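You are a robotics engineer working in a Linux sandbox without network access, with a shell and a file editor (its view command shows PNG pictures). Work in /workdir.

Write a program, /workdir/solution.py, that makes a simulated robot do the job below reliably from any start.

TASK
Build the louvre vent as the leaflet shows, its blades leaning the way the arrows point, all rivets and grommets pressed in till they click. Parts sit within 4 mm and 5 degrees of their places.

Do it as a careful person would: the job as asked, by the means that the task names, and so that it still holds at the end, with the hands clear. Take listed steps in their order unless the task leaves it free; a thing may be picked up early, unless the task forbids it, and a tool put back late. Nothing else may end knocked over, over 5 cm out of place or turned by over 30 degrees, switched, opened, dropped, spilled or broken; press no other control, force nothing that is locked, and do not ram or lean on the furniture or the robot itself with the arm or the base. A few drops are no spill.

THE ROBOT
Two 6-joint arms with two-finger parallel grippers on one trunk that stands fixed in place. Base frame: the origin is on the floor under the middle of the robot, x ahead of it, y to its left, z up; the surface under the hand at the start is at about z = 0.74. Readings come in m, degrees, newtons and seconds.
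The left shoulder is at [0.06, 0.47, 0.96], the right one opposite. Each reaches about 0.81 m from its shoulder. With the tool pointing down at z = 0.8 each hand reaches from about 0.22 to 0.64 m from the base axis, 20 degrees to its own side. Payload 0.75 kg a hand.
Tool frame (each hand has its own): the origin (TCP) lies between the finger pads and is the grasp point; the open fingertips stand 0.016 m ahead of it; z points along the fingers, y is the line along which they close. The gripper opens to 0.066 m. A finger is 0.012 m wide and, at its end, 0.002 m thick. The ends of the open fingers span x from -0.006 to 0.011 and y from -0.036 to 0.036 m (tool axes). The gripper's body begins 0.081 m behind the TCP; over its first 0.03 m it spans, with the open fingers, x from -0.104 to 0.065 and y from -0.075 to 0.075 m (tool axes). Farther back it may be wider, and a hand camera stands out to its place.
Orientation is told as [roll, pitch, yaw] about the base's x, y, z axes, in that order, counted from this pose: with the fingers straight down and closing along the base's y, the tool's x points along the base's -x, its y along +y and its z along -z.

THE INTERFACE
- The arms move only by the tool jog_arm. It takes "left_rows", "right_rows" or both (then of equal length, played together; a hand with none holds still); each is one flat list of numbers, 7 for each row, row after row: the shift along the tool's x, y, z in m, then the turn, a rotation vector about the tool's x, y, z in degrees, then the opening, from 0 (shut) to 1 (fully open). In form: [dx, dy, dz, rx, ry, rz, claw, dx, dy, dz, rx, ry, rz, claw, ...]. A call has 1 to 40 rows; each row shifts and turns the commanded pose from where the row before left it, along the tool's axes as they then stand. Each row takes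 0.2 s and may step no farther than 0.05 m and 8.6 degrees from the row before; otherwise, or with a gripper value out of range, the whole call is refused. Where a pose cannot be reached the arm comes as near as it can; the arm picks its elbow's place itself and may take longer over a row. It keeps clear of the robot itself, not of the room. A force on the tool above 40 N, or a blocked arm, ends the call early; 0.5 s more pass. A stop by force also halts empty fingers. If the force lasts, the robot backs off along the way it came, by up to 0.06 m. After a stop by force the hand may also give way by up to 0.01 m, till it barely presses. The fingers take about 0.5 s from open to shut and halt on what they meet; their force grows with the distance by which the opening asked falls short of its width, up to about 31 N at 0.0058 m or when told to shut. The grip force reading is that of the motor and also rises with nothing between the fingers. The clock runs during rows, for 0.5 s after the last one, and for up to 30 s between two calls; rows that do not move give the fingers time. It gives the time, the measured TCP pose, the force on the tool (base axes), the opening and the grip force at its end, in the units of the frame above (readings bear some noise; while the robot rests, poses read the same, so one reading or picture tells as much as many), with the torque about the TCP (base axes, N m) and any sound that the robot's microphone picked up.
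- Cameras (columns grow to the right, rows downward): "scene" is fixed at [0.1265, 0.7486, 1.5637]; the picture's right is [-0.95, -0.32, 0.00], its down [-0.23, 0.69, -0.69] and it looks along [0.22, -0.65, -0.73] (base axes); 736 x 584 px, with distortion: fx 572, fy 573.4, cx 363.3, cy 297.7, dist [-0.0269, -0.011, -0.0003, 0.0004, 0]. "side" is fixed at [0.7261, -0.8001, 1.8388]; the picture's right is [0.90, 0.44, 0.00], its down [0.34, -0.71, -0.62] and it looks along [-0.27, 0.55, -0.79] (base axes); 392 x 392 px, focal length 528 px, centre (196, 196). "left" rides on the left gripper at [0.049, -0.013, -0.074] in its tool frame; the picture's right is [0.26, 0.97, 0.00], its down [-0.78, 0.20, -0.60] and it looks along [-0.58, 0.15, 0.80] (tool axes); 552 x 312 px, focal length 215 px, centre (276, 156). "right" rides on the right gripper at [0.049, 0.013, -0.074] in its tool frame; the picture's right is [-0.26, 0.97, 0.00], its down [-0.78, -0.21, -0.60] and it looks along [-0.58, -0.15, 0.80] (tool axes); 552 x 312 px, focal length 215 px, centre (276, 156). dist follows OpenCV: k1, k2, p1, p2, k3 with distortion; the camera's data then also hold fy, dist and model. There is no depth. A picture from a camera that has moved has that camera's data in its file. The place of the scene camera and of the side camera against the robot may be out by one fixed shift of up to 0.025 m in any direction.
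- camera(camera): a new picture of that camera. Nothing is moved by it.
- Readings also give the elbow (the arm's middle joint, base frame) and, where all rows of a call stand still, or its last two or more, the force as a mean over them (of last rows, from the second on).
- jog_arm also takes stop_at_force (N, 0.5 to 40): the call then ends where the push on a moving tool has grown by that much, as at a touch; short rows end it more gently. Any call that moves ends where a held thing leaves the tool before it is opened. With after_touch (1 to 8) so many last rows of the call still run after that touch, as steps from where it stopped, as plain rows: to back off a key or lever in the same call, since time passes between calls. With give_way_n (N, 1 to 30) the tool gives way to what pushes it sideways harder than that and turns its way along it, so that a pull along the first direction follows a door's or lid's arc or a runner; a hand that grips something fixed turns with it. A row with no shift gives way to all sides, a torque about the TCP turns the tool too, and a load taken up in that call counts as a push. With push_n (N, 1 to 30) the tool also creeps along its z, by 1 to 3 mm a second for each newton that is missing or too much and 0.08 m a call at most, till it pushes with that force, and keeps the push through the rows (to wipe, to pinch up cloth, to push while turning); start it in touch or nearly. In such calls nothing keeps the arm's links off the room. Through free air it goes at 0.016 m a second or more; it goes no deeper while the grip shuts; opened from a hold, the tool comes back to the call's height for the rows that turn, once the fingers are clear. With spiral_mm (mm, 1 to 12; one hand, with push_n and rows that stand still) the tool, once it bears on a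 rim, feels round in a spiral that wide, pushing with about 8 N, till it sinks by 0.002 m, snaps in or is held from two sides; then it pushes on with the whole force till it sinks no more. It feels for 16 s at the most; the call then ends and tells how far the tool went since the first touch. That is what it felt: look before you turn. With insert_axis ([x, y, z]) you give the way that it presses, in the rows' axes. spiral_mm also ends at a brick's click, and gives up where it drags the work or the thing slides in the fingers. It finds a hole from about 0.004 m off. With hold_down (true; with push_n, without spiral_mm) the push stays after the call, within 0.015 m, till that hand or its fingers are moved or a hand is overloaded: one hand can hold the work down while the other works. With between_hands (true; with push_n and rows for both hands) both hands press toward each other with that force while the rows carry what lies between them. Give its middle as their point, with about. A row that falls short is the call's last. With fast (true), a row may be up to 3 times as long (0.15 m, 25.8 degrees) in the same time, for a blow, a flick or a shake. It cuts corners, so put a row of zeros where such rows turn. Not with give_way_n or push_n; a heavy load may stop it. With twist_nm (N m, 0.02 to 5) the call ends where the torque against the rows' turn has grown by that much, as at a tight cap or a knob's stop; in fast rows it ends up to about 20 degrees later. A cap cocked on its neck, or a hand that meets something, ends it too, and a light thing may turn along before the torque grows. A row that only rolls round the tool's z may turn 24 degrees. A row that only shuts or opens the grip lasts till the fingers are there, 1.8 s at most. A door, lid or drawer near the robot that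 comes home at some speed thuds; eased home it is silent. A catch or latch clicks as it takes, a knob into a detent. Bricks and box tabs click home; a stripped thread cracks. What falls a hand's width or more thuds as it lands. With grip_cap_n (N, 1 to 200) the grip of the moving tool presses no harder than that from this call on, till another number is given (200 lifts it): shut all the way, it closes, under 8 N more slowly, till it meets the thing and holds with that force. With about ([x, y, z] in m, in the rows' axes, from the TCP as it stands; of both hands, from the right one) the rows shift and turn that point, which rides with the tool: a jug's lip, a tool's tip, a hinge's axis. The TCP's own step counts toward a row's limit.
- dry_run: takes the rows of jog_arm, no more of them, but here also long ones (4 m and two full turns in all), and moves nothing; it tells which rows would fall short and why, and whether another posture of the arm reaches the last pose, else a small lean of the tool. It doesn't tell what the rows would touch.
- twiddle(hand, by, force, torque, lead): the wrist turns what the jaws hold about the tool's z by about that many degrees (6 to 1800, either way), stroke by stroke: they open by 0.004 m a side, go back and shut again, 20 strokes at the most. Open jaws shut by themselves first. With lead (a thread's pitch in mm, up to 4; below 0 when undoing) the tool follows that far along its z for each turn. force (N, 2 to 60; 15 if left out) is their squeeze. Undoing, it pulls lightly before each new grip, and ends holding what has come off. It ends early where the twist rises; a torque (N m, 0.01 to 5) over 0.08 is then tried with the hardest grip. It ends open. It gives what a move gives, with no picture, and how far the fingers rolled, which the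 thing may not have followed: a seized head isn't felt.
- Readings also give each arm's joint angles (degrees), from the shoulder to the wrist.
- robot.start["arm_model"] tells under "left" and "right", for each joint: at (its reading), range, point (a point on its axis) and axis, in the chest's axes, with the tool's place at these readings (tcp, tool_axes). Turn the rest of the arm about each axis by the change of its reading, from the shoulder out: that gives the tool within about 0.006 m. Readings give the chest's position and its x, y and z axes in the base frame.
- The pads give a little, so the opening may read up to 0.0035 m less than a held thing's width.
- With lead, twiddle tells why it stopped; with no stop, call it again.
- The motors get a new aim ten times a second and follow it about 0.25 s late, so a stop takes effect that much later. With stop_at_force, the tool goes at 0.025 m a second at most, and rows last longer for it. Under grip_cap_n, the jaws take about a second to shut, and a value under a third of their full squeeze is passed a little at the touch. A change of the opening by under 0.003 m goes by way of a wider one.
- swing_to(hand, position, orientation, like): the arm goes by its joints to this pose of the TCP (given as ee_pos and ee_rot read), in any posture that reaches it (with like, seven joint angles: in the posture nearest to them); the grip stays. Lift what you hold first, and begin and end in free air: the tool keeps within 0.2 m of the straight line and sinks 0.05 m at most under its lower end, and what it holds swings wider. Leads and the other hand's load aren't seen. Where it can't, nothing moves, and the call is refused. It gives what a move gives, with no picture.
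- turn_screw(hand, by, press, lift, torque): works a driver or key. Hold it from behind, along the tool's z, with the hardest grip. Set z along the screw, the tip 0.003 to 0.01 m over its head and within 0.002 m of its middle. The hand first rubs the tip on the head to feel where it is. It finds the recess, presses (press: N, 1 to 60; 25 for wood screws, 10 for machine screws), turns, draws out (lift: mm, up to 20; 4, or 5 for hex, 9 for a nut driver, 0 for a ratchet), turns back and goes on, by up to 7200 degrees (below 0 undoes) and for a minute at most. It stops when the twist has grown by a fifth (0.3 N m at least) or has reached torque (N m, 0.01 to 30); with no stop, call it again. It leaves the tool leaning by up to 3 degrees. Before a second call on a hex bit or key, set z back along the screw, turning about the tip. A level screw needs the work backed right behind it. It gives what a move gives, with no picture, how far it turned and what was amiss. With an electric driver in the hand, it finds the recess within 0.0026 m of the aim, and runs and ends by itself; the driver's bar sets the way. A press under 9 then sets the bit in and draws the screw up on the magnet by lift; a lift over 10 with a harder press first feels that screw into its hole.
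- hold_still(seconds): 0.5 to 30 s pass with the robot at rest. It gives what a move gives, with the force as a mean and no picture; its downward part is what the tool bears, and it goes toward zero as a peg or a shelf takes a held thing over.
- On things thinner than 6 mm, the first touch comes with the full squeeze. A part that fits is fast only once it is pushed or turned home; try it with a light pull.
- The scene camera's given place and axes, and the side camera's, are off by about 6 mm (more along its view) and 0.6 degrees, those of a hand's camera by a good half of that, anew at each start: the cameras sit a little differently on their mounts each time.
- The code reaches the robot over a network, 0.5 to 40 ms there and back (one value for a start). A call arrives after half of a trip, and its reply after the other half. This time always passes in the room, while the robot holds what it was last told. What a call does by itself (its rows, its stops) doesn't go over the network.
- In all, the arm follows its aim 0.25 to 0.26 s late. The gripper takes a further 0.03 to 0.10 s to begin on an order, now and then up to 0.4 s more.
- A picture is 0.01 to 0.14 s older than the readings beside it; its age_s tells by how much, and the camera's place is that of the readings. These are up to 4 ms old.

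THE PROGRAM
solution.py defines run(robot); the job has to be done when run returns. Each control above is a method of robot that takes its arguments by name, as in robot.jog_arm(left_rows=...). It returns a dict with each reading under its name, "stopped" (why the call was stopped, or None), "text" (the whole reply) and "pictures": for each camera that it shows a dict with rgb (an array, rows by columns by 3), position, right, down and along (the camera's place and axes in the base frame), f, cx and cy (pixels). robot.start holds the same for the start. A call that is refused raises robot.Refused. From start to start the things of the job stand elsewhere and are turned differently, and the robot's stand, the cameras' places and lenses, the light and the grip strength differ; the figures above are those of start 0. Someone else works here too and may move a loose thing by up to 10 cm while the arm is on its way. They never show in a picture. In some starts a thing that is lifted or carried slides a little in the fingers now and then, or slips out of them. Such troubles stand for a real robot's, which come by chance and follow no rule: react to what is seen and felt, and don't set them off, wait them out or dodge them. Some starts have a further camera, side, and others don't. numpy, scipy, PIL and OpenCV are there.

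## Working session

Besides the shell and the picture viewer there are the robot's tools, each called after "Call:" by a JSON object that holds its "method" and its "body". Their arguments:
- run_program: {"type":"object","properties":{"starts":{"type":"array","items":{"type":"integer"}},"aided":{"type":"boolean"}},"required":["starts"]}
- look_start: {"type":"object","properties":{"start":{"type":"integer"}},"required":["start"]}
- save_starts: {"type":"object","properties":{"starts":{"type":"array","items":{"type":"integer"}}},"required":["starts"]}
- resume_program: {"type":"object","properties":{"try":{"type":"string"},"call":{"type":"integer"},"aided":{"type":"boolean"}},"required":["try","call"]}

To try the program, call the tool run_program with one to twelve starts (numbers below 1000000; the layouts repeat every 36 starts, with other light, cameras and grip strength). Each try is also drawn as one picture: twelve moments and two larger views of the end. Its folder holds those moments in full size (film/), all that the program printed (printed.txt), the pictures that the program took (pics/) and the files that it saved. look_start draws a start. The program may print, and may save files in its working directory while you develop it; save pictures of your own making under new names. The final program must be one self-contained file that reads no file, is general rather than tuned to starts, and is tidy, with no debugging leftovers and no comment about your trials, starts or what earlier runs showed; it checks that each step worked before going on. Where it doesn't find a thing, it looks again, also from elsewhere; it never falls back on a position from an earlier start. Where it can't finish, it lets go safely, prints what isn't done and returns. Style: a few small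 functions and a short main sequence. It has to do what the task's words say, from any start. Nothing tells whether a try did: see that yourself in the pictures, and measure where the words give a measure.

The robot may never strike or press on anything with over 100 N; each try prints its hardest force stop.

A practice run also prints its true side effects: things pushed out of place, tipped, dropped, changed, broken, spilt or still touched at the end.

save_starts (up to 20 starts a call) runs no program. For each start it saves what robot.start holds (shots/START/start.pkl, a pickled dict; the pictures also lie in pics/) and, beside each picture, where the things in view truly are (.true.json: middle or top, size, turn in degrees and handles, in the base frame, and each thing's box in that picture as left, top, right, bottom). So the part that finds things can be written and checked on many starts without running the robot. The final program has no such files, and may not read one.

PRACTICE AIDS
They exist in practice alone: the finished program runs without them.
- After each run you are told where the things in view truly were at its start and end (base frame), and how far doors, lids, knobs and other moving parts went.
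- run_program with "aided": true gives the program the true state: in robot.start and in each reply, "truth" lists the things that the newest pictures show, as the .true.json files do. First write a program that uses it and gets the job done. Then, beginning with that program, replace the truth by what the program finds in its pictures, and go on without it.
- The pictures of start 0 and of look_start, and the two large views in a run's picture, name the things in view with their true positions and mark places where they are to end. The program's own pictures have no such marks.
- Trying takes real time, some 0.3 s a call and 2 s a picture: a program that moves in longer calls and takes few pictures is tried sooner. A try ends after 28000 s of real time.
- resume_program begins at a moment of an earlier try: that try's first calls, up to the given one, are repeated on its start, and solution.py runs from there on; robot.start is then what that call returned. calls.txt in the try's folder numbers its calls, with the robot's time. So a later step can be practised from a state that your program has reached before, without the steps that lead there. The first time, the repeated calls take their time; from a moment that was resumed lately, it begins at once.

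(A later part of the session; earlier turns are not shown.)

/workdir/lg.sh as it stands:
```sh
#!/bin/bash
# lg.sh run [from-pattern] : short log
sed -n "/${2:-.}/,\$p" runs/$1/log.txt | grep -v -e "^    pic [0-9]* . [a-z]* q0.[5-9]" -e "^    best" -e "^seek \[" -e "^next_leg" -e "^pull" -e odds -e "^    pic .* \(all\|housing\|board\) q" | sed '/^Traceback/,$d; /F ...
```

```bash
cd /workdir; sed -i 's/-e odds/-e odds -e "None stops so far"/' lg.sh; for s in 15 13; do echo "=== $s"; ./lg.sh 013_start$s "next_move.*blade" | grep -v "^ pic.* q0.[0-4].*\[0 0 0 0 0 0\]" | cut -c1-110 | sed 's/ F \[.*//' | head -64; done; grep -m1 -B3 "stopped in" runs/013_start34/log.txt | cut -c1-250; grep -h "stopped in" runs/013_*/log.txt | cut -c1-150
```

```text
=== 15
next_move [171 t285] blade right cost 3.9 lean 10>37 from [-65 -285.5 0] to [-1.7 0 31.5] final True
 pic 67 r comb WIDE q0.32/0.55 [0.8 1.4 -3.5 -0.3 0.3 0.4]
 pic 68 r blade WIDE q0.58/0.71 [1.8 -4 0.4 0 -2.6 0.5]
take_hold [181 t309] True blade opening 2.1 err [-0.9 0 -0.8 0 -0.3 -0.1]
 lined [190 t328] [0.5 -0.4 0.6 0.1 -0.1 0]
 at 34 lag 3.6 [-0.3 2.3 2.7 0.5 -0.5 0.6]
 at 34 lag 1.2 [2.5 -0.6 0.3 1.4 -0.4 0.6]
 at 27 lag 2.3 [0.7 1 1.2 0.8 0.1 0.9]
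 at 18 lag 1.7 [0.3 -0.6 1.6 0.1 0.2 0.4]
 at 10 lag 1.5 [1 0.9 1.1 0.4 -0.2 0.7]
sits [210 t346] False blade [1.2 0 3.2 -0.3 -0.6 0.5]
TROUBLE [210 t346] put the blade does not sit in its place
PRINT the blade does not sit in its place
recover [210 t346] 
next_move [215 t362] blade right cost 6.2 lean 38>37 from [-2.1 -0.1 34.7] to [-1.7 0 31.5] final True
 pic 87 r blade WIDE q0.50/0.67 [-0.6 0 -3.6 0.1 2.1 -0.2]
take_hold [227 t390] False blade opening 0.3 err [-2.2 -5.1 -4.9 0.5 -0.4 0]
TROUBLE [227 t390] pick the blade is not where it was
PRINT the blade is not where it was
next_move [229 t394] blade right cost 3.9 lean 10>37 from [-96 -285.5 0] to [-25.8 -0.1 31.5] final True
take_hold [240 t412] True blade opening 2.5 err [-0.8 -0.4 -0.2 -0.1 -0.2 -0.1]
 lined [253 t437] [0.2 0 0 0.1 0 -0.2]
 at 34 lag 0.3 [0.8 -0.2 0.4 0.1 -0.3 0.4]
 at 27 lag -0.2 [0.9 0.1 0.1 0.1 0.1 0.1]
 at 18 lag 0.3 [0.9 -0.1 0.3 0.3 0.1 0.2]
 at 10 lag 0.4 [1.1 0 0.2 0.5 0.1 0.3]
sits [270 t453] False blade [1.5 0 3.3 -0.2 -1 -0.1]
TROUBLE [270 t453] put the blade does not sit in its place
PRINT the blade does not sit in its place
recover [270 t453] 
next_move [275 t469] blade left cost 6.2 lean 38>37 from [-26.2 -0.2 34.9] to [-25.8 -0.1 31.5] final True
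take_hold [286 t487] True blade opening 2.4 err [-1.5 2.1 -2.7 -0.3 -0.3 0.1]
 pic 108 r comb WIDE q0.33/0.56 [0.7 0.3 -6.8 2.2 0.4 -1.6]
 pic 107 l blade WIDE q0.54/0.68 [0.3 -2.1 -2.1 -2.8 2.1 -0.6]
 pic 110 r blade WIDE q0.57/0.66 [2 -1.8 2.4 -0.5 -3.8 0.7]
 lined [297 t505] [0.6 0.3 0 0 0 0.1]
 pic 111 l blade WIDE q0.58/0.67 [0.9 -0.7 -1.1 -0.9 1.9 0.1]
 at 34 lag 1.0 [2.6 -1 -0.2 -1.4 1.6 -1]
 pic 114 r blade WIDE q0.60/0.67 [1.3 -6.4 3.9 -5.5 -2.9 -0.2]
 at 27 lag 14.5 [0.4 -9 4.3 -6 -1.6 -3.9]
 pic 116 r blade WIDE q0.39/0.68 [0.3 -6.3 2.8 -9.4 -0.3 -1]
 pic 115 l blade WIDE q0.58/0.69 [3 3.8 3.1 6 -2 1.5]
 at 27 lag 5.6 [4.6 2.4 4.4 -3 -1.8 -1]
 lined [317 t530] [-0.5 -1 -0.7 0.1 -0.2 -0.7] aside [-0.4 0.3]
 pic 120 r blade WIDE q0.54/0.67 [2.6 -4.5 0 -7.5 -3.1 -0.5]
 at 34 lag 19.8 [-0.5 -8.9 9.5 -5.2 -3 -5.6]
 !321 t534.9 stopped in row 6 (left hand): the held thing left the tool; the commanded pose is now the measure
TROUBLE [321 t535] put the left arm was stopped
PRINT the left arm was stopped
PRINT Not done, because the left arm was stopped: fit blades, fit frame, fit rivets
=== 13
next_move [208 t320] blade right cost 3.9 lean 10>37 from [-65 -285.5 0] to [-0.3 0 31.5] final True
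 pic 89 r comb WIDE q0.38/0.56 [0.5 0.7 -3.7 -0.2 0.3 0.1]
take_hold [216 t341] True blade opening 2.1 err [0.4 1.1 0.2 -0.4 0.3 0.3]
 lined [226 t362] [-1 0.3 0 0 0.2 0.1]
 at 34 lag 2.1 [1.7 3.1 3.4 0.3 -0.5 0]
 pic 97 r blade WIDE q0.61/0.70 [7.5 2.9 -0.4 4.2 -9.1 0.3]
 at 27 lag 8.2 [6.2 4.4 6.1 3.2 -9.4 3.1]
 pic 100 l blade WIDE q0.45/0.59 [-5 -0.3 1.8 -1.1 5.6 -0.2]
 at 27 lag 3.8 [-1.4 -0.6 1.5 -0.9 6.2 -0.7]
 pic 101 r blade WIDE q0.57/0.71 [5.6 2 -0.5 3.1 -6.7 -0.2]
 lined [243 t382] [0 0.1 0.7 0.1 0 -0.1] aside [-0.4 0.3]
 pic 104 l blade WIDE q0.51/0.60 [-6.3 1 0.9 -0.7 7.6 -0.6]
 at 34 lag 8.8 [-5.7 1.5 3.9 -1 8.5 -1]
 pic 106 l blade WIDE q0.55/0.62 [3.5 2.1 0 0.7 -3.8 0.1]
 at 34 lag -6.8 [6 1 -6.9 1.2 -3.1 1]
 pic 107 r blade WIDE q0.47/0.70 [4.3 1.5 -0.2 2.2 -5.1 -0.3]
 at 27 lag 2.7 [4.8 1.1 3.6 1.3 -4.9 1]
 pic 110 l blade WIDE q0.49/0.61 [-4.6 0.3 2 -0.9 5.3 -0.2]
 at 18 lag 4.0 [-2 1 2.3 -0.5 6 -0.3]
 at 18 lag -7.8 [5 -0.8 -6.7 0.3 -0.3 0.2]
 at 10 lag -0.1 [0.7 0.6 -0.7 0.5 0.4 0.3]
sits [266 t406] True blade [-0.2 0.1 2.1 -0.1 -0.1 0.3]
next_move [266 t406] blade right cost 3.9 lean 10>37 from [-96 -285.5 0] to [-25.9 0 31.5] final True
take_hold [276 t429] True blade opening 2.1 err [0.1 0.8 -0.2 -0.2 0.2 0.4]
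 lined [287 t451] [0.3 -0.2 -0.4 -0.1 0 -0.2]
 at 34 lag 2.6 [1.1 3.5 2.6 0.8 -0.4 0.2]
 at 27 lag 6.4 [1 5.3 4.9 1.8 -0.6 0.8]
 at 27 lag 3.6 [3.3 2.3 2.8 2 -0.3 0.8]
 lined [304 t469] [0 0.2 0.6 -0.3 -0.1 0.1] aside [-0.4 0.3]
 pic 131 r comb q0.47/0.47 [0.1 0 0 0 0 0]
 at 34 lag 2.6 [1.5 3.8 1.7 1.1 0.1 0.7]
 at 27 lag 5.3 [1.7 4.2 3.3 2.3 0.1 0.8]
 at 27 lag 1.3 [5.1 0.8 0.4 2.4 0.5 1.1]
 at 18 lag 6.4 [2.4 4 3.4 3 -0.2 1.4]
 at 18 lag 2.4 [4.5 0.2 0.2 2.8 0 1.6]
 pic 142 l blade WIDE q0.53/0.61 [0.5 -1 -0.2 -0.7 -1.1 2]
 at 10 lag 10.4 [2.2 11.9 2.9 4.7 -1.3 3.6]
 at 10 lag 3.5 [2.3 6.9 2.3 1.7 0.2 1]
 pic 145 r comb WIDE q0.40/0.70 [0 -1.1 0.3 -0.1 -10.6 -0.5]
 lined [333 t498] [0 -0.7 -0.6 -0.1 0.1 0.2] aside [0.1 -0.7]
 at 34 lag 2.3 [0.6 3.2 1.1 1 0.2 0.4]
 at 27 lag 4.1 [-0.8 3.3 3 0.8 0.1 0.2]
 pic 152 l blade WIDE q0.37/0.56 [-3.7 4.4 -1.7 6.2 8.3 6]
 pic 151 r blade WIDE q0.46/0.71 [4.2 1 -1.6 2.1 -3.9 -4.7]
 at 27 lag 11.7 [1.9 9.3 -1.3 6.4 4.4 6.1]
 pic 153 r blade WIDE q0.56/0.69 [1.8 4.9 -0.5 -1.6 -4.5 -1.3]
 lined [352 t520] [2.4 1.5 2.4 0.1 -0.1 0] aside [0.5 0.7]
 at 34 lag 3.1 [2.7 2.4 1.2 1.7 -1.2 1.6]
 at 34 lag -3.0 [4.3 -1.7 -2.1 -0.9 -0.3 -0.1]
 pic 159 r comb q0.48/0.49 [0 0 0.1 0 0 0]
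 at 27 lag 1.0 [3 0 1.5 -0.9 -0.4 -0.5]
 at 18 lag 5.0 [2.6 1.3 4.6 -1.5 -0.8 -1]
 pic 163 r comb q0.48/0.50 [0 0 0.2 0 0 0]
 at 18 lag 1.8 [3.8 -1.3 1.7 -1.5 -0.5 -0.8]
 at 10 lag 3.1 [1.9 0.1 3.8 -0.9 -0.3 -0.1]
 pic 167 r blade WIDE q0.63/0.69 [-1.4 -5.5 1.7 -8.6 0.6 1.5]
 at 10 lag 14.7 [1.1 -5.3 3 -7.7 0.1 -3.6]
 lined [383 t552] [-1.5 -0.5 -0.4 0 0.1 -0.1] aside [-1 -0.2]
 at 35 lag 1.6 [1.2 -2.3 -0.2 -1.2 0.2 -1]
 at 28 lag 5.5 [0.2 -1.2 2.2 -2.1 -0.5 -1.3]
 at 28 lag 3.5 [2.4 -2.2 1.6 -1.7 -0.3 -1.6]
TROUBLE [394 t563] put the blade does not go in
PRINT the blade does not go in
recover [394 t563] 
    pic 7 r board q0.69 [-0.1  0.2  0.4 -0.   0.1 -0.1]
    pic 8 r all q0.70 [-0.8 -0.2  0.9  0.2 -0.2  0. ]
    pic 8 r board q0.69 [-0. -0. -0.  0.  0.  0.]
  ! call 25 t68.3 stopped in row 4 (right hand): the force on the tool passed its limit at 46 N (the readings are from after the stop); the commanded pose is now the measured one stops so far: 1, the hardest at 46 N | stopped in row 4 (right hand): t
  ! call 321 t534.9 stopped in row 6 (left hand): the held thing left the tool; the commanded pose is now the measured one stopped in row 6 (left hand
  ! call 125 t225.3 stopped in row 10 (right hand): the held thing left the tool; the commanded pose is now the measured one stopped in row 10 (right 
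  ! call 25 t68.3 stopped in row 4 (right hand): the force on the tool passed its limit at 46 N (the readings are from after the stop); the commanded 
  ! call 119 t192.9 stopped in row 6 (right hand): the held thing left the tool; the commanded pose is now the measured one stopped in row 6 (right ha
```

View /workdir/runs/013_start26/film.png

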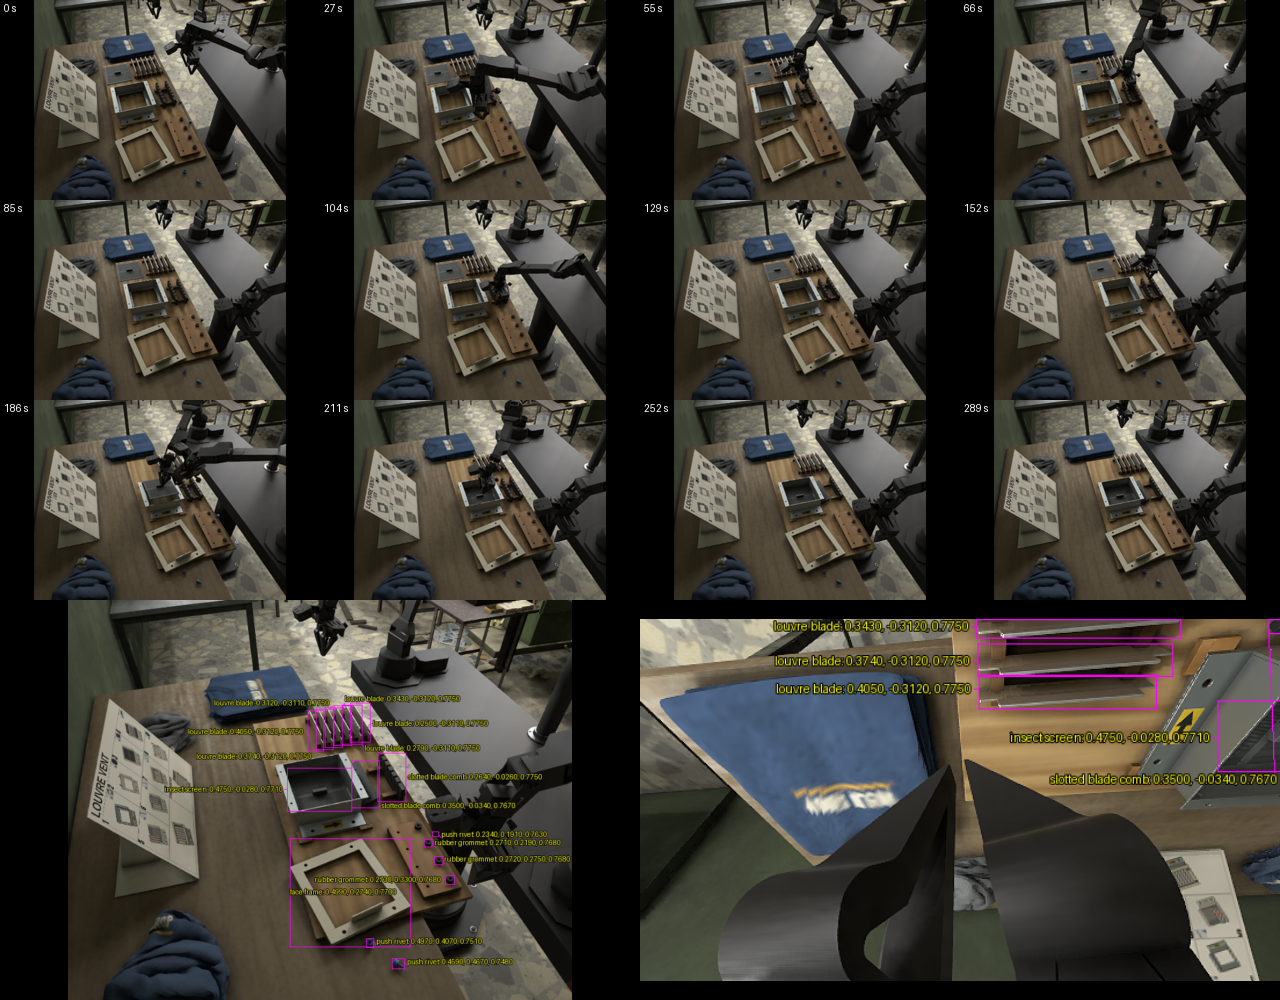

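```bash
cd /workdir && wc -l src/*.py && cat src/a_geom.py src/c_match.py src/d_kin.py
```

```text
   77 src/a_geom.py
  175 src/c_match.py
   84 src/d_kin.py
  133 src/e_shapes.py
  170 src/f_belief.py
  160 src/g_arm.py
  117 src/h_cell.py
  147 src/i_find.py
  333 src/j_hold.py
   89 src/k_main.py
 1485 total
import itertools
from collections import namedtuple

import cv2
import numpy as np
from scipy.spatial.transform import Rotation

MM = 1e-3
DEG = np.pi / 180
X, Y, Z = np.eye(3)
SIGNS = list(itertools.product((-1, 1), repeat=2))


# ---------------------------------------------------------------- poses

def unit(v):
    return np.asarray(v, float) / np.linalg.norm(v)


def turn(vector):
    return Rotation.from_rotvec(vector).as_matrix()


def pose(place=(0, 0, 0), axes=np.eye(3)):
    T = np.eye(4)
    T[:3, :3], T[:3, 3] = axes, place
    return T


def shift(x=0.0, y=0.0, z=0.0):
    return pose((x, y, z))


def spin(axis, degrees):
    return pose(axes=turn(np.asarray(axis) * degrees * DEG))


def inv(T):
    return pose(-T[:3, :3].T @ T[:3, 3], T[:3, :3].T)


def carry(T, points):
    return np.asarray(points) @ T[:3, :3].T + T[:3, 3]


def nudge(twist):
    """The pose made of a shift and a rotation vector."""
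    return pose(twist[:3], turn(twist[3:]))


def gap(A, B):
    """The shift and rotation vector that lead from pose A to pose B, in A's axes."""
    D = inv(A) @ B
    return np.r_[D[:3, 3], Rotation.from_matrix(D[:3, :3]).as_rotvec()]


def adjoint(T):
    """Takes a small twist from the frame T into the frame that T is given in."""
    R = T[:3, :3]
    return np.block([[R, np.cross(T[:3, 3], R.T).T], [np.zeros((3, 3)), R]])


def moved_doubt(T, doubt):
    return adjoint(T) @ doubt @ adjoint(T).T


def doubt_of(mm, degrees):
    """A pose's covariance from its spreads along and about the axes."""
    return np.diag(np.r_[np.ones(3) * mm * MM, np.ones(3) * degrees * DEG] ** 2)


def heading(v):
    return np.arctan2(v[1], v[0]) / DEG


def wrap(degrees, period=360):
    return (degrees + period / 2) % period - period / 2


# ---------------------------------------------------------------- matching outlines to pictures

FOCAL, CENTRE, SIZE = 215.3, np.array([275.5, 155.5]), (552, 312)


def project(points):
    return FOCAL * points[..., :2] / np.maximum(points[..., 2:], 1e-3) + CENTRE


class Shape:
    """A rigid thing: the short straight pieces of its edges, and boxes that hide what is behind them."""

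    def __init__(self):
        self.edges, self.boxes = np.zeros((0, 2, 3)), np.zeros((0, 2, 3))

    def path(self, points, closed=False, piece=8):
        points = np.array(points, float)
        for a, b in zip(points, np.roll(points, -1, 0) if closed else points[1:]):
            cuts = np.linspace(a, b, int(np.linalg.norm(b - a) / piece) + 2) * MM
            self.edges = np.r_[self.edges, np.stack([cuts[:-1], cuts[1:]], 1)]
        return self

    def rect(self, xs, ys, z):
        return self.path([(xs[i], ys[j], z) for i, j in ((0, 0), (0, 1), (1, 1), (1, 0))], closed=True)

    def ring(self, x, y, z, radius):
        angles = np.arange(10) * np.pi / 5
        return self.path([(x + 1.04 * radius * np.cos(a), y + 1.04 * radius * np.sin(a), z) for a in angles], closed=True)

    def solid(self, xs, ys, zs):
        self.boxes = np.r_[self.boxes, [np.sort([xs, ys, zs]).T * MM]]
        return self

    def block(self, xs, ys, zs):
        for x, y in itertools.product(xs, ys):
            self.path([(x, y, zs[0]), (x, y, zs[1])])
        return self.rect(xs, ys, zs[0]).rect(xs, ys, zs[1]).solid(xs, ys, zs)

    def seen_from(self, eye):
        return self

    def surface(self):
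        """Points along the edges of the shape's boxes."""
        shares = [share for share in itertools.product(np.linspace(0, 1, 5), repeat=3) if np.isin(share, (0, 1)).sum() > 1]
        return np.concatenate([low + np.array(shares) * (high - low) for low, high in self.boxes])

    def distance(self, points):
        """How far the nearest of these points lies from the shape's boxes."""
        outside = np.maximum(self.boxes[:, 0] - points[:, None], points[:, None] - self.boxes[:, 1])
        return (np.linalg.norm(np.maximum(outside, 0), axis=2) + np.minimum(outside.max(2), 0)).min()

    def hides(self, T, points):
        """Which camera-frame points lie behind this shape at the camera-frame pose T."""
        if not len(self.boxes) or not len(points):
            return np.zeros(len(points), bool)
        eye = inv(T)[:3, 3]
        rays = (carry(inv(T), points) - eye + 1e-12)[:, None]
        a, b = (self.boxes[:, 0] + 1e-4 - eye) / rays, (self.boxes[:, 1] - 1e-4 - eye) / rays
        enter, leave = np.minimum(a, b).max(2), np.maximum(a, b).min(2)
        return ((enter < leave) & (leave > 0) & (enter < 0.992)).any(1)


def in_sight(shape, T, others):
    """What shows of a shape at the camera-frame pose T, with other shapes at their poses round it."""
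    outline, seen = shape.seen_from(inv(T)[:3, 3]), Shape()
    middles = carry(T, outline.edges.mean(1))
    keep = np.flatnonzero((np.abs(project(middles) - CENTRE) < CENTRE + 50).all(1))
    for other, place in others:
        keep = keep[~other.hides(place, middles[keep])]
    seen.edges, seen.boxes = outline.edges[keep], outline.boxes
    return seen


class Probes:
    """Edge evidence in a picture, sampled across each visible piece of a shape."""

    def __init__(self, image, blocked, shape, T, reach):
        ends = carry(T, shape.edges)
        middle = ends.mean(1)
        pixel, along = project(middle), np.diff(project(ends), axis=1)[:, 0]
        length = np.linalg.norm(along, axis=1)
        keep = np.flatnonzero((ends[..., 2].min(1) > 0.015) & (length > 1.5) & (pixel > 1).all(1) & (pixel < np.subtract(SIZE, 2)).all(1))
        keep = keep[~blocked[tuple(pixel[keep].round().astype(int).T[::-1])]]
        keep = keep[~shape.hides(T, middle[keep])]
        self.index, self.reach, self.count = keep, reach, len(keep)
        if not self.count:
            return
        self.pixel, middle, along, length = pixel[keep], middle[keep], along[keep], length[keep]
        self.normal = along[:, ::-1] * [1, -1] / length[:, None]
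        self.weight = np.minimum(1, length / 10)
        slope = FOCAL / middle[:, 2:] * np.c_[self.normal, -(self.normal * middle[:, :2]).sum(1) / middle[:, 2]] @ T[:3, :3]
        self.jacobian = np.c_[slope, np.cross(shape.edges[keep].mean(1), slope)]
        self.evidence = self.sample(image, blocked, along)

    def sample(self, image, blocked, along):
        """Log odds of an edge at each half pixel across each piece."""
        across = np.arange(-2 * self.reach - 1, 2 * self.reach + 2) / 2
        grid = (self.pixel[:, None, None] + np.linspace(-0.4, 0.4, 5)[:, None, None] * along[:, None, None]
                + across[:, None] * self.normal[:, None, None]).astype(np.float32).reshape(-1, len(across), 2)
        strips = cv2.remap(image, grid, None, cv2.INTER_CUBIC, borderMode=cv2.BORDER_REPLICATE).reshape(self.count, 5, -1, 3).mean(1)
        unseen = cv2.remap(blocked.view(np.uint8), grid[2::5], None, cv2.INTER_NEAREST, borderValue=1)[:, 1:-1] > 0
        strength = np.linalg.norm(strips[:, 2:] - strips[:, :-2], axis=2)
        nearby = cv2.dilate(strength, np.ones((1, 5)))
        odds = np.minimum(strength / 0.03, 6) ** 1.5 * (strength / (nearby + 1e-6)) ** 4
        return np.where(unseen, 0, np.log((0.3 + odds) / (0.6 + cv2.blur(odds, (41, 1), borderType=cv2.BORDER_REFLECT))))

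    def score(self, twists, table):
        spot = np.clip(2 * (twists @ self.jacobian.T + self.reach) + 0.5, 0, 4 * self.reach).astype(int)
        return table[np.arange(self.count), spot] @ self.weight

    def search(self, start, doubt, random):
        """The twist, within its doubt, that lays most pieces on edges: a swarm that narrows step by step."""
        root, stiffness = np.linalg.cholesky(doubt), np.linalg.inv(doubt)
        sight = (self.jacobian.T * self.weight) @ self.jacobian / self.weight.sum()
        swarm, blur = start + random.standard_normal((2500, 6)) @ root.T, self.reach / 5
        while True:
            width = 2 * int(blur) + 1
            table = cv2.GaussianBlur(cv2.dilate(self.evidence, np.ones((1, width))), (0, 0), blur + 0.3, sigmaY=1e-3)
            merit = 0.3 * self.score(swarm, table) - 0.5 * ((swarm - start) @ stiffness * (swarm - start)).sum(1)
            best = swarm[np.argsort(-merit)[:50]]
            if blur < 0.5:
                return best[0]
            step = np.linalg.cholesky(np.linalg.inv(4 * stiffness + 3 * sight / blur ** 2))
            swarm, blur = np.r_[best, np.repeat(best, 14, 0) + random.standard_normal((700, 6)) @ step.T], blur * 0.72

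    def nearest_edges(self):
        """For each piece, the offset of the edge next to it and how far to trust it."""
        across = np.arange(-2 * self.reach, 2 * self.reach + 1) / 2
        belief = np.exp(self.evidence - 0.5 * (across / 1.0) ** 2) * (self.evidence > 0)
        peak = across[belief.argmax(1)]
        belief = belief * (np.abs(across - peak[:, None]) < 1.1)
        total = belief.sum(1)
        return belief @ across / (total + 1e-9), self.weight * total / (total + 2)


def match(image, blocked, shape, prior, doubt):
    """Fits a shape's camera-frame pose. Gives the pose, its doubt and the share of edges that were found."""
    T, left, random = prior, doubt + doubt_of(0.01, 0.01), np.random.default_rng(0)
    doubt = left
    for round_ in range(5):
        probes = Probes(image, blocked, shape, T, 4)
        if probes.count < 8:
            return prior, doubt, 0.0
        if round_ < 2:
            spread = np.sqrt(np.percentile((probes.jacobian @ left * probes.jacobian).sum(1), 70))
            probes = Probes(image, blocked, shape, T, int(np.clip(3 * spread + 2, 4, 45)))
            T, left = T @ nudge(probes.search(np.zeros(6), left, random)), left / 9 + doubt_of(0.2, 0.05)
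            continue
        offset, trust = probes.nearest_edges()
        weighted, stiffness = probes.jacobian.T * trust, np.linalg.inv(doubt)
        left = np.linalg.inv(stiffness + weighted @ probes.jacobian)
        T = T @ nudge(left @ (weighted @ offset + stiffness @ gap(T, prior)))
    return T, left, trust.sum() / (probes.weight.sum() + 1.5 + len(shape.edges) / 200)


def edge_image(rgb):
    """Log brightness and two colour ratios, in which edges weigh alike under any light."""
    red, green, blue = np.log(cv2.GaussianBlur(rgb.astype(np.float32), (0, 0), 0.6) + 14).transpose(2, 0, 1)
    return np.dstack([(red + green + blue) / 3, 1.4 * (red - blue), 1.4 * (green - (red + blue) / 2)])


def sweep(image, blocked, shape, poses):
    """Scores many camera-frame poses by how well the shape's edges run along those of the picture."""
    slope = cv2.Sobel(image, -1, 1, 0) + 1j * cv2.Sobel(image, -1, 0, 1)
    field = np.where(blocked, 0, (slope ** 2).sum(2) / ((np.abs(slope) ** 2).sum(2) + 0.3 ** 2))
    field = np.pad(cv2.GaussianBlur(field.real, (0, 0), 2) + 1j * cv2.GaussianBlur(field.imag, (0, 0), 2), 1)
    edges, scores = shape.edges[::len(shape.edges) // 150 + 1].astype(np.float32), []
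    for batch in np.array_split(poses.astype(np.float32), len(poses) // 2000 + 1):
        ends = project((edges.reshape(-1, 3) @ batch[:, :3, :3].transpose(0, 2, 1) + batch[:, None, :3, 3]).reshape(len(batch), -1, 2, 3))
        column, row = np.clip(ends.mean(2) + 1.5, 0, np.add(SIZE, 1)).astype(int).transpose(2, 0, 1)
        along = (ends[:, :, 1] - ends[:, :, 0]) @ [1, -1j] + 1e-9
        scores.append(-(field[row, column] * (along / np.abs(along)) ** 2).real.mean(1))
    return np.concatenate(scores)


# ---------------------------------------------------------------- the arm's geometry

SHOULDERS = {"left": np.array([0.06, 0.47, 0.96]), "right": np.array([0.06, -0.47, 0.96])}
UPPER, FORE, HAND, BEND = 0.30585, 0.3, 0.2, 11.227 * DEG
DOWN = np.diag([-1.0, 1.0, -1.0])
LOWEST, HIGHEST = np.array([[-100, -70, 22, -110, 14, -170], [100, 66, 160, 110, 120, 170]]) * DEG
FRICTION = np.array([0.13, 1.0, 0.4, 0.12, 0.22, 0.25]) * DEG
STIFFNESS = np.array([145, 350, 330, 70, 300, 40])
SAG_PER_LEVER = np.array([0, 2.6, 1.4, 8, 2, 0]) * DEG
MOUNTS = {"left": nudge(np.r_[np.array([48.63, -12.87, -73.52]) * MM, np.array([-31.18, -23.98, 72.41]) * DEG]),
          "right": nudge(np.r_[np.array([48.58, 12.83, -74.2]) * MM, np.array([-25.67, -33.38, 100.76]) * DEG])}
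FULL_OPENING, FINGERTIP = 66.2 * MM, np.array([3.7, 0, 15]) * MM


def chain(hand, q):
    """The tool's pose at the joint angles q, and how it moves (in its own axes) with each joint."""
    side = 1 if hand == "right" else -1
    T, joints = pose(SHOULDERS[hand]), []
    for axis, angle, length in zip((side * Z, Y, Y, side * Z, Y, side * Z), q + [0, BEND, -BEND, 0, 0, 0], (0, UPPER, FORE, 0, HAND, 0)):
        joints.append((T[:3, 3], T[:3, :3] @ axis))
        T = T @ pose(axes=turn(axis * angle)) @ shift(z=length)
    places, axes = np.array(joints).transpose(1, 0, 2)
    return T, np.c_[np.cross(axes, T[:3, 3] - places) @ T[:3, :3], axes @ T[:3, :3]].T


def joints_for(hand, T):
    """The elbow-up joint angles for a tool pose; the arm is straight if the pose is too far."""
    side = 1 if hand == "right" else -1
    wrist = carry(T, -HAND * Z) - SHOULDERS[hand]
    elbow = np.arccos(np.clip((wrist @ wrist - UPPER ** 2 - FORE ** 2) / (2 * UPPER * FORE), -1, 1))
    waist = np.arctan2(wrist[1], wrist[0])
    shoulder = np.arctan2(np.hypot(*wrist[:2]), wrist[2]) - np.arctan2(FORE * np.sin(elbow), UPPER + FORE * np.cos(elbow))
    W = (turn(waist * Z) @ turn((shoulder + elbow) * Y)).T @ T[:3, :3]
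    roll, pitch, twist = np.arctan2(W[1, 2], W[0, 2]), np.arccos(np.clip(W[2, 2], -1, 1)), np.arctan2(W[2, 1], -W[2, 0])
    return np.array([side * waist, shoulder - BEND, elbow + BEND, side * roll, pitch, side * twist])


def hand_pose(place, yaw=0, lean=0, toward=0):
    """Fingers down and turned by yaw, then leaning by so many degrees so that they point to the heading toward."""
    across = np.array([np.sin(toward * DEG), -np.cos(toward * DEG), 0])
    return pose(place, turn(across * lean * DEG) @ turn(Z * yaw * DEG) @ DOWN)


def sag(hand, q):
    """How far the arm's weight draws each joint from its command."""
    T, jacobian = chain(hand, q)
    return -SAG_PER_LEVER * (jacobian.T @ np.r_[T[2, :3], np.cross([-0.01, 0, -0.11], T[2, :3])])


def finger_corners(opening, side):
    """One finger's cross sections, from the tip to its root."""
    sections = ((15, -1.2, 8.6, 0, 2), (0, -6.5, 11.5, 1.5, 10), (-20, -14, 16, 3.6, 20.5),
                (-42, -21.7, 20.5, 5.8, 32), (-52, -24, 30, 7, 38), (-62, -25, 30, 7, 38))
    return np.array([[(x * MM, side * (opening / 2 + y * MM), z * MM) for x in section[:2] for y in section[2:]] for z, *section in sections])


def hand_points(opening):
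    """Points on the fingers, the gripper's body and its cameras."""
    body = [(x, y, z) for xs, ys, zs in (((-20, 20), range(-75, 76, 25), (-65, -85)), ((45, 65), (-25, 0, 25), (-64, -85)),
                                         ((-104, -80, -55), (-25, 0, 25), (-85, -125))) for x in xs for y in ys for z in zs]
    fingers = np.array([finger_corners(opening, side) for side in (-1, 1)])
    between = [fingers[:, :-1] + np.diff(fingers, axis=1) * share for share in np.arange(4) / 4]
    return np.r_[np.reshape(between, (-1, 3)), np.array(body) * MM]


def finger_outline(opening):
    """The edges of both fingers, as the hand's camera sees them when they are open."""
    outline = Shape()
    for side in (-1, 1):
        for line in (((-17.4, 4.5, -30), (-1.2, 0, 15), (8.6, 0, 15)), ((8.6, 1.9, 15), (15.8, 16.9, -20)),
                     ((-7.7, 4.5, -30), (2, 2.1, -2.1), (8, 4.5, -30))):
            outline.path([(x, side * (opening / MM / 2 + y), z) for x, y, z in line], piece=4)
    return outline


def finger_mask(mount, opening):
    mask = np.zeros(SIZE[::-1], np.uint8)
    for side in (-1, 1):
        pixels = project(carry(inv(mount), finger_corners(opening, side)))
        for pair in zip(pixels, pixels[1:]):
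            cv2.fillConvexPoly(mask, cv2.convexHull(np.concatenate(pair).round().astype(np.int32)), 1)
    return cv2.dilate(mask, np.ones((5, 5), np.uint8)) > 0
```

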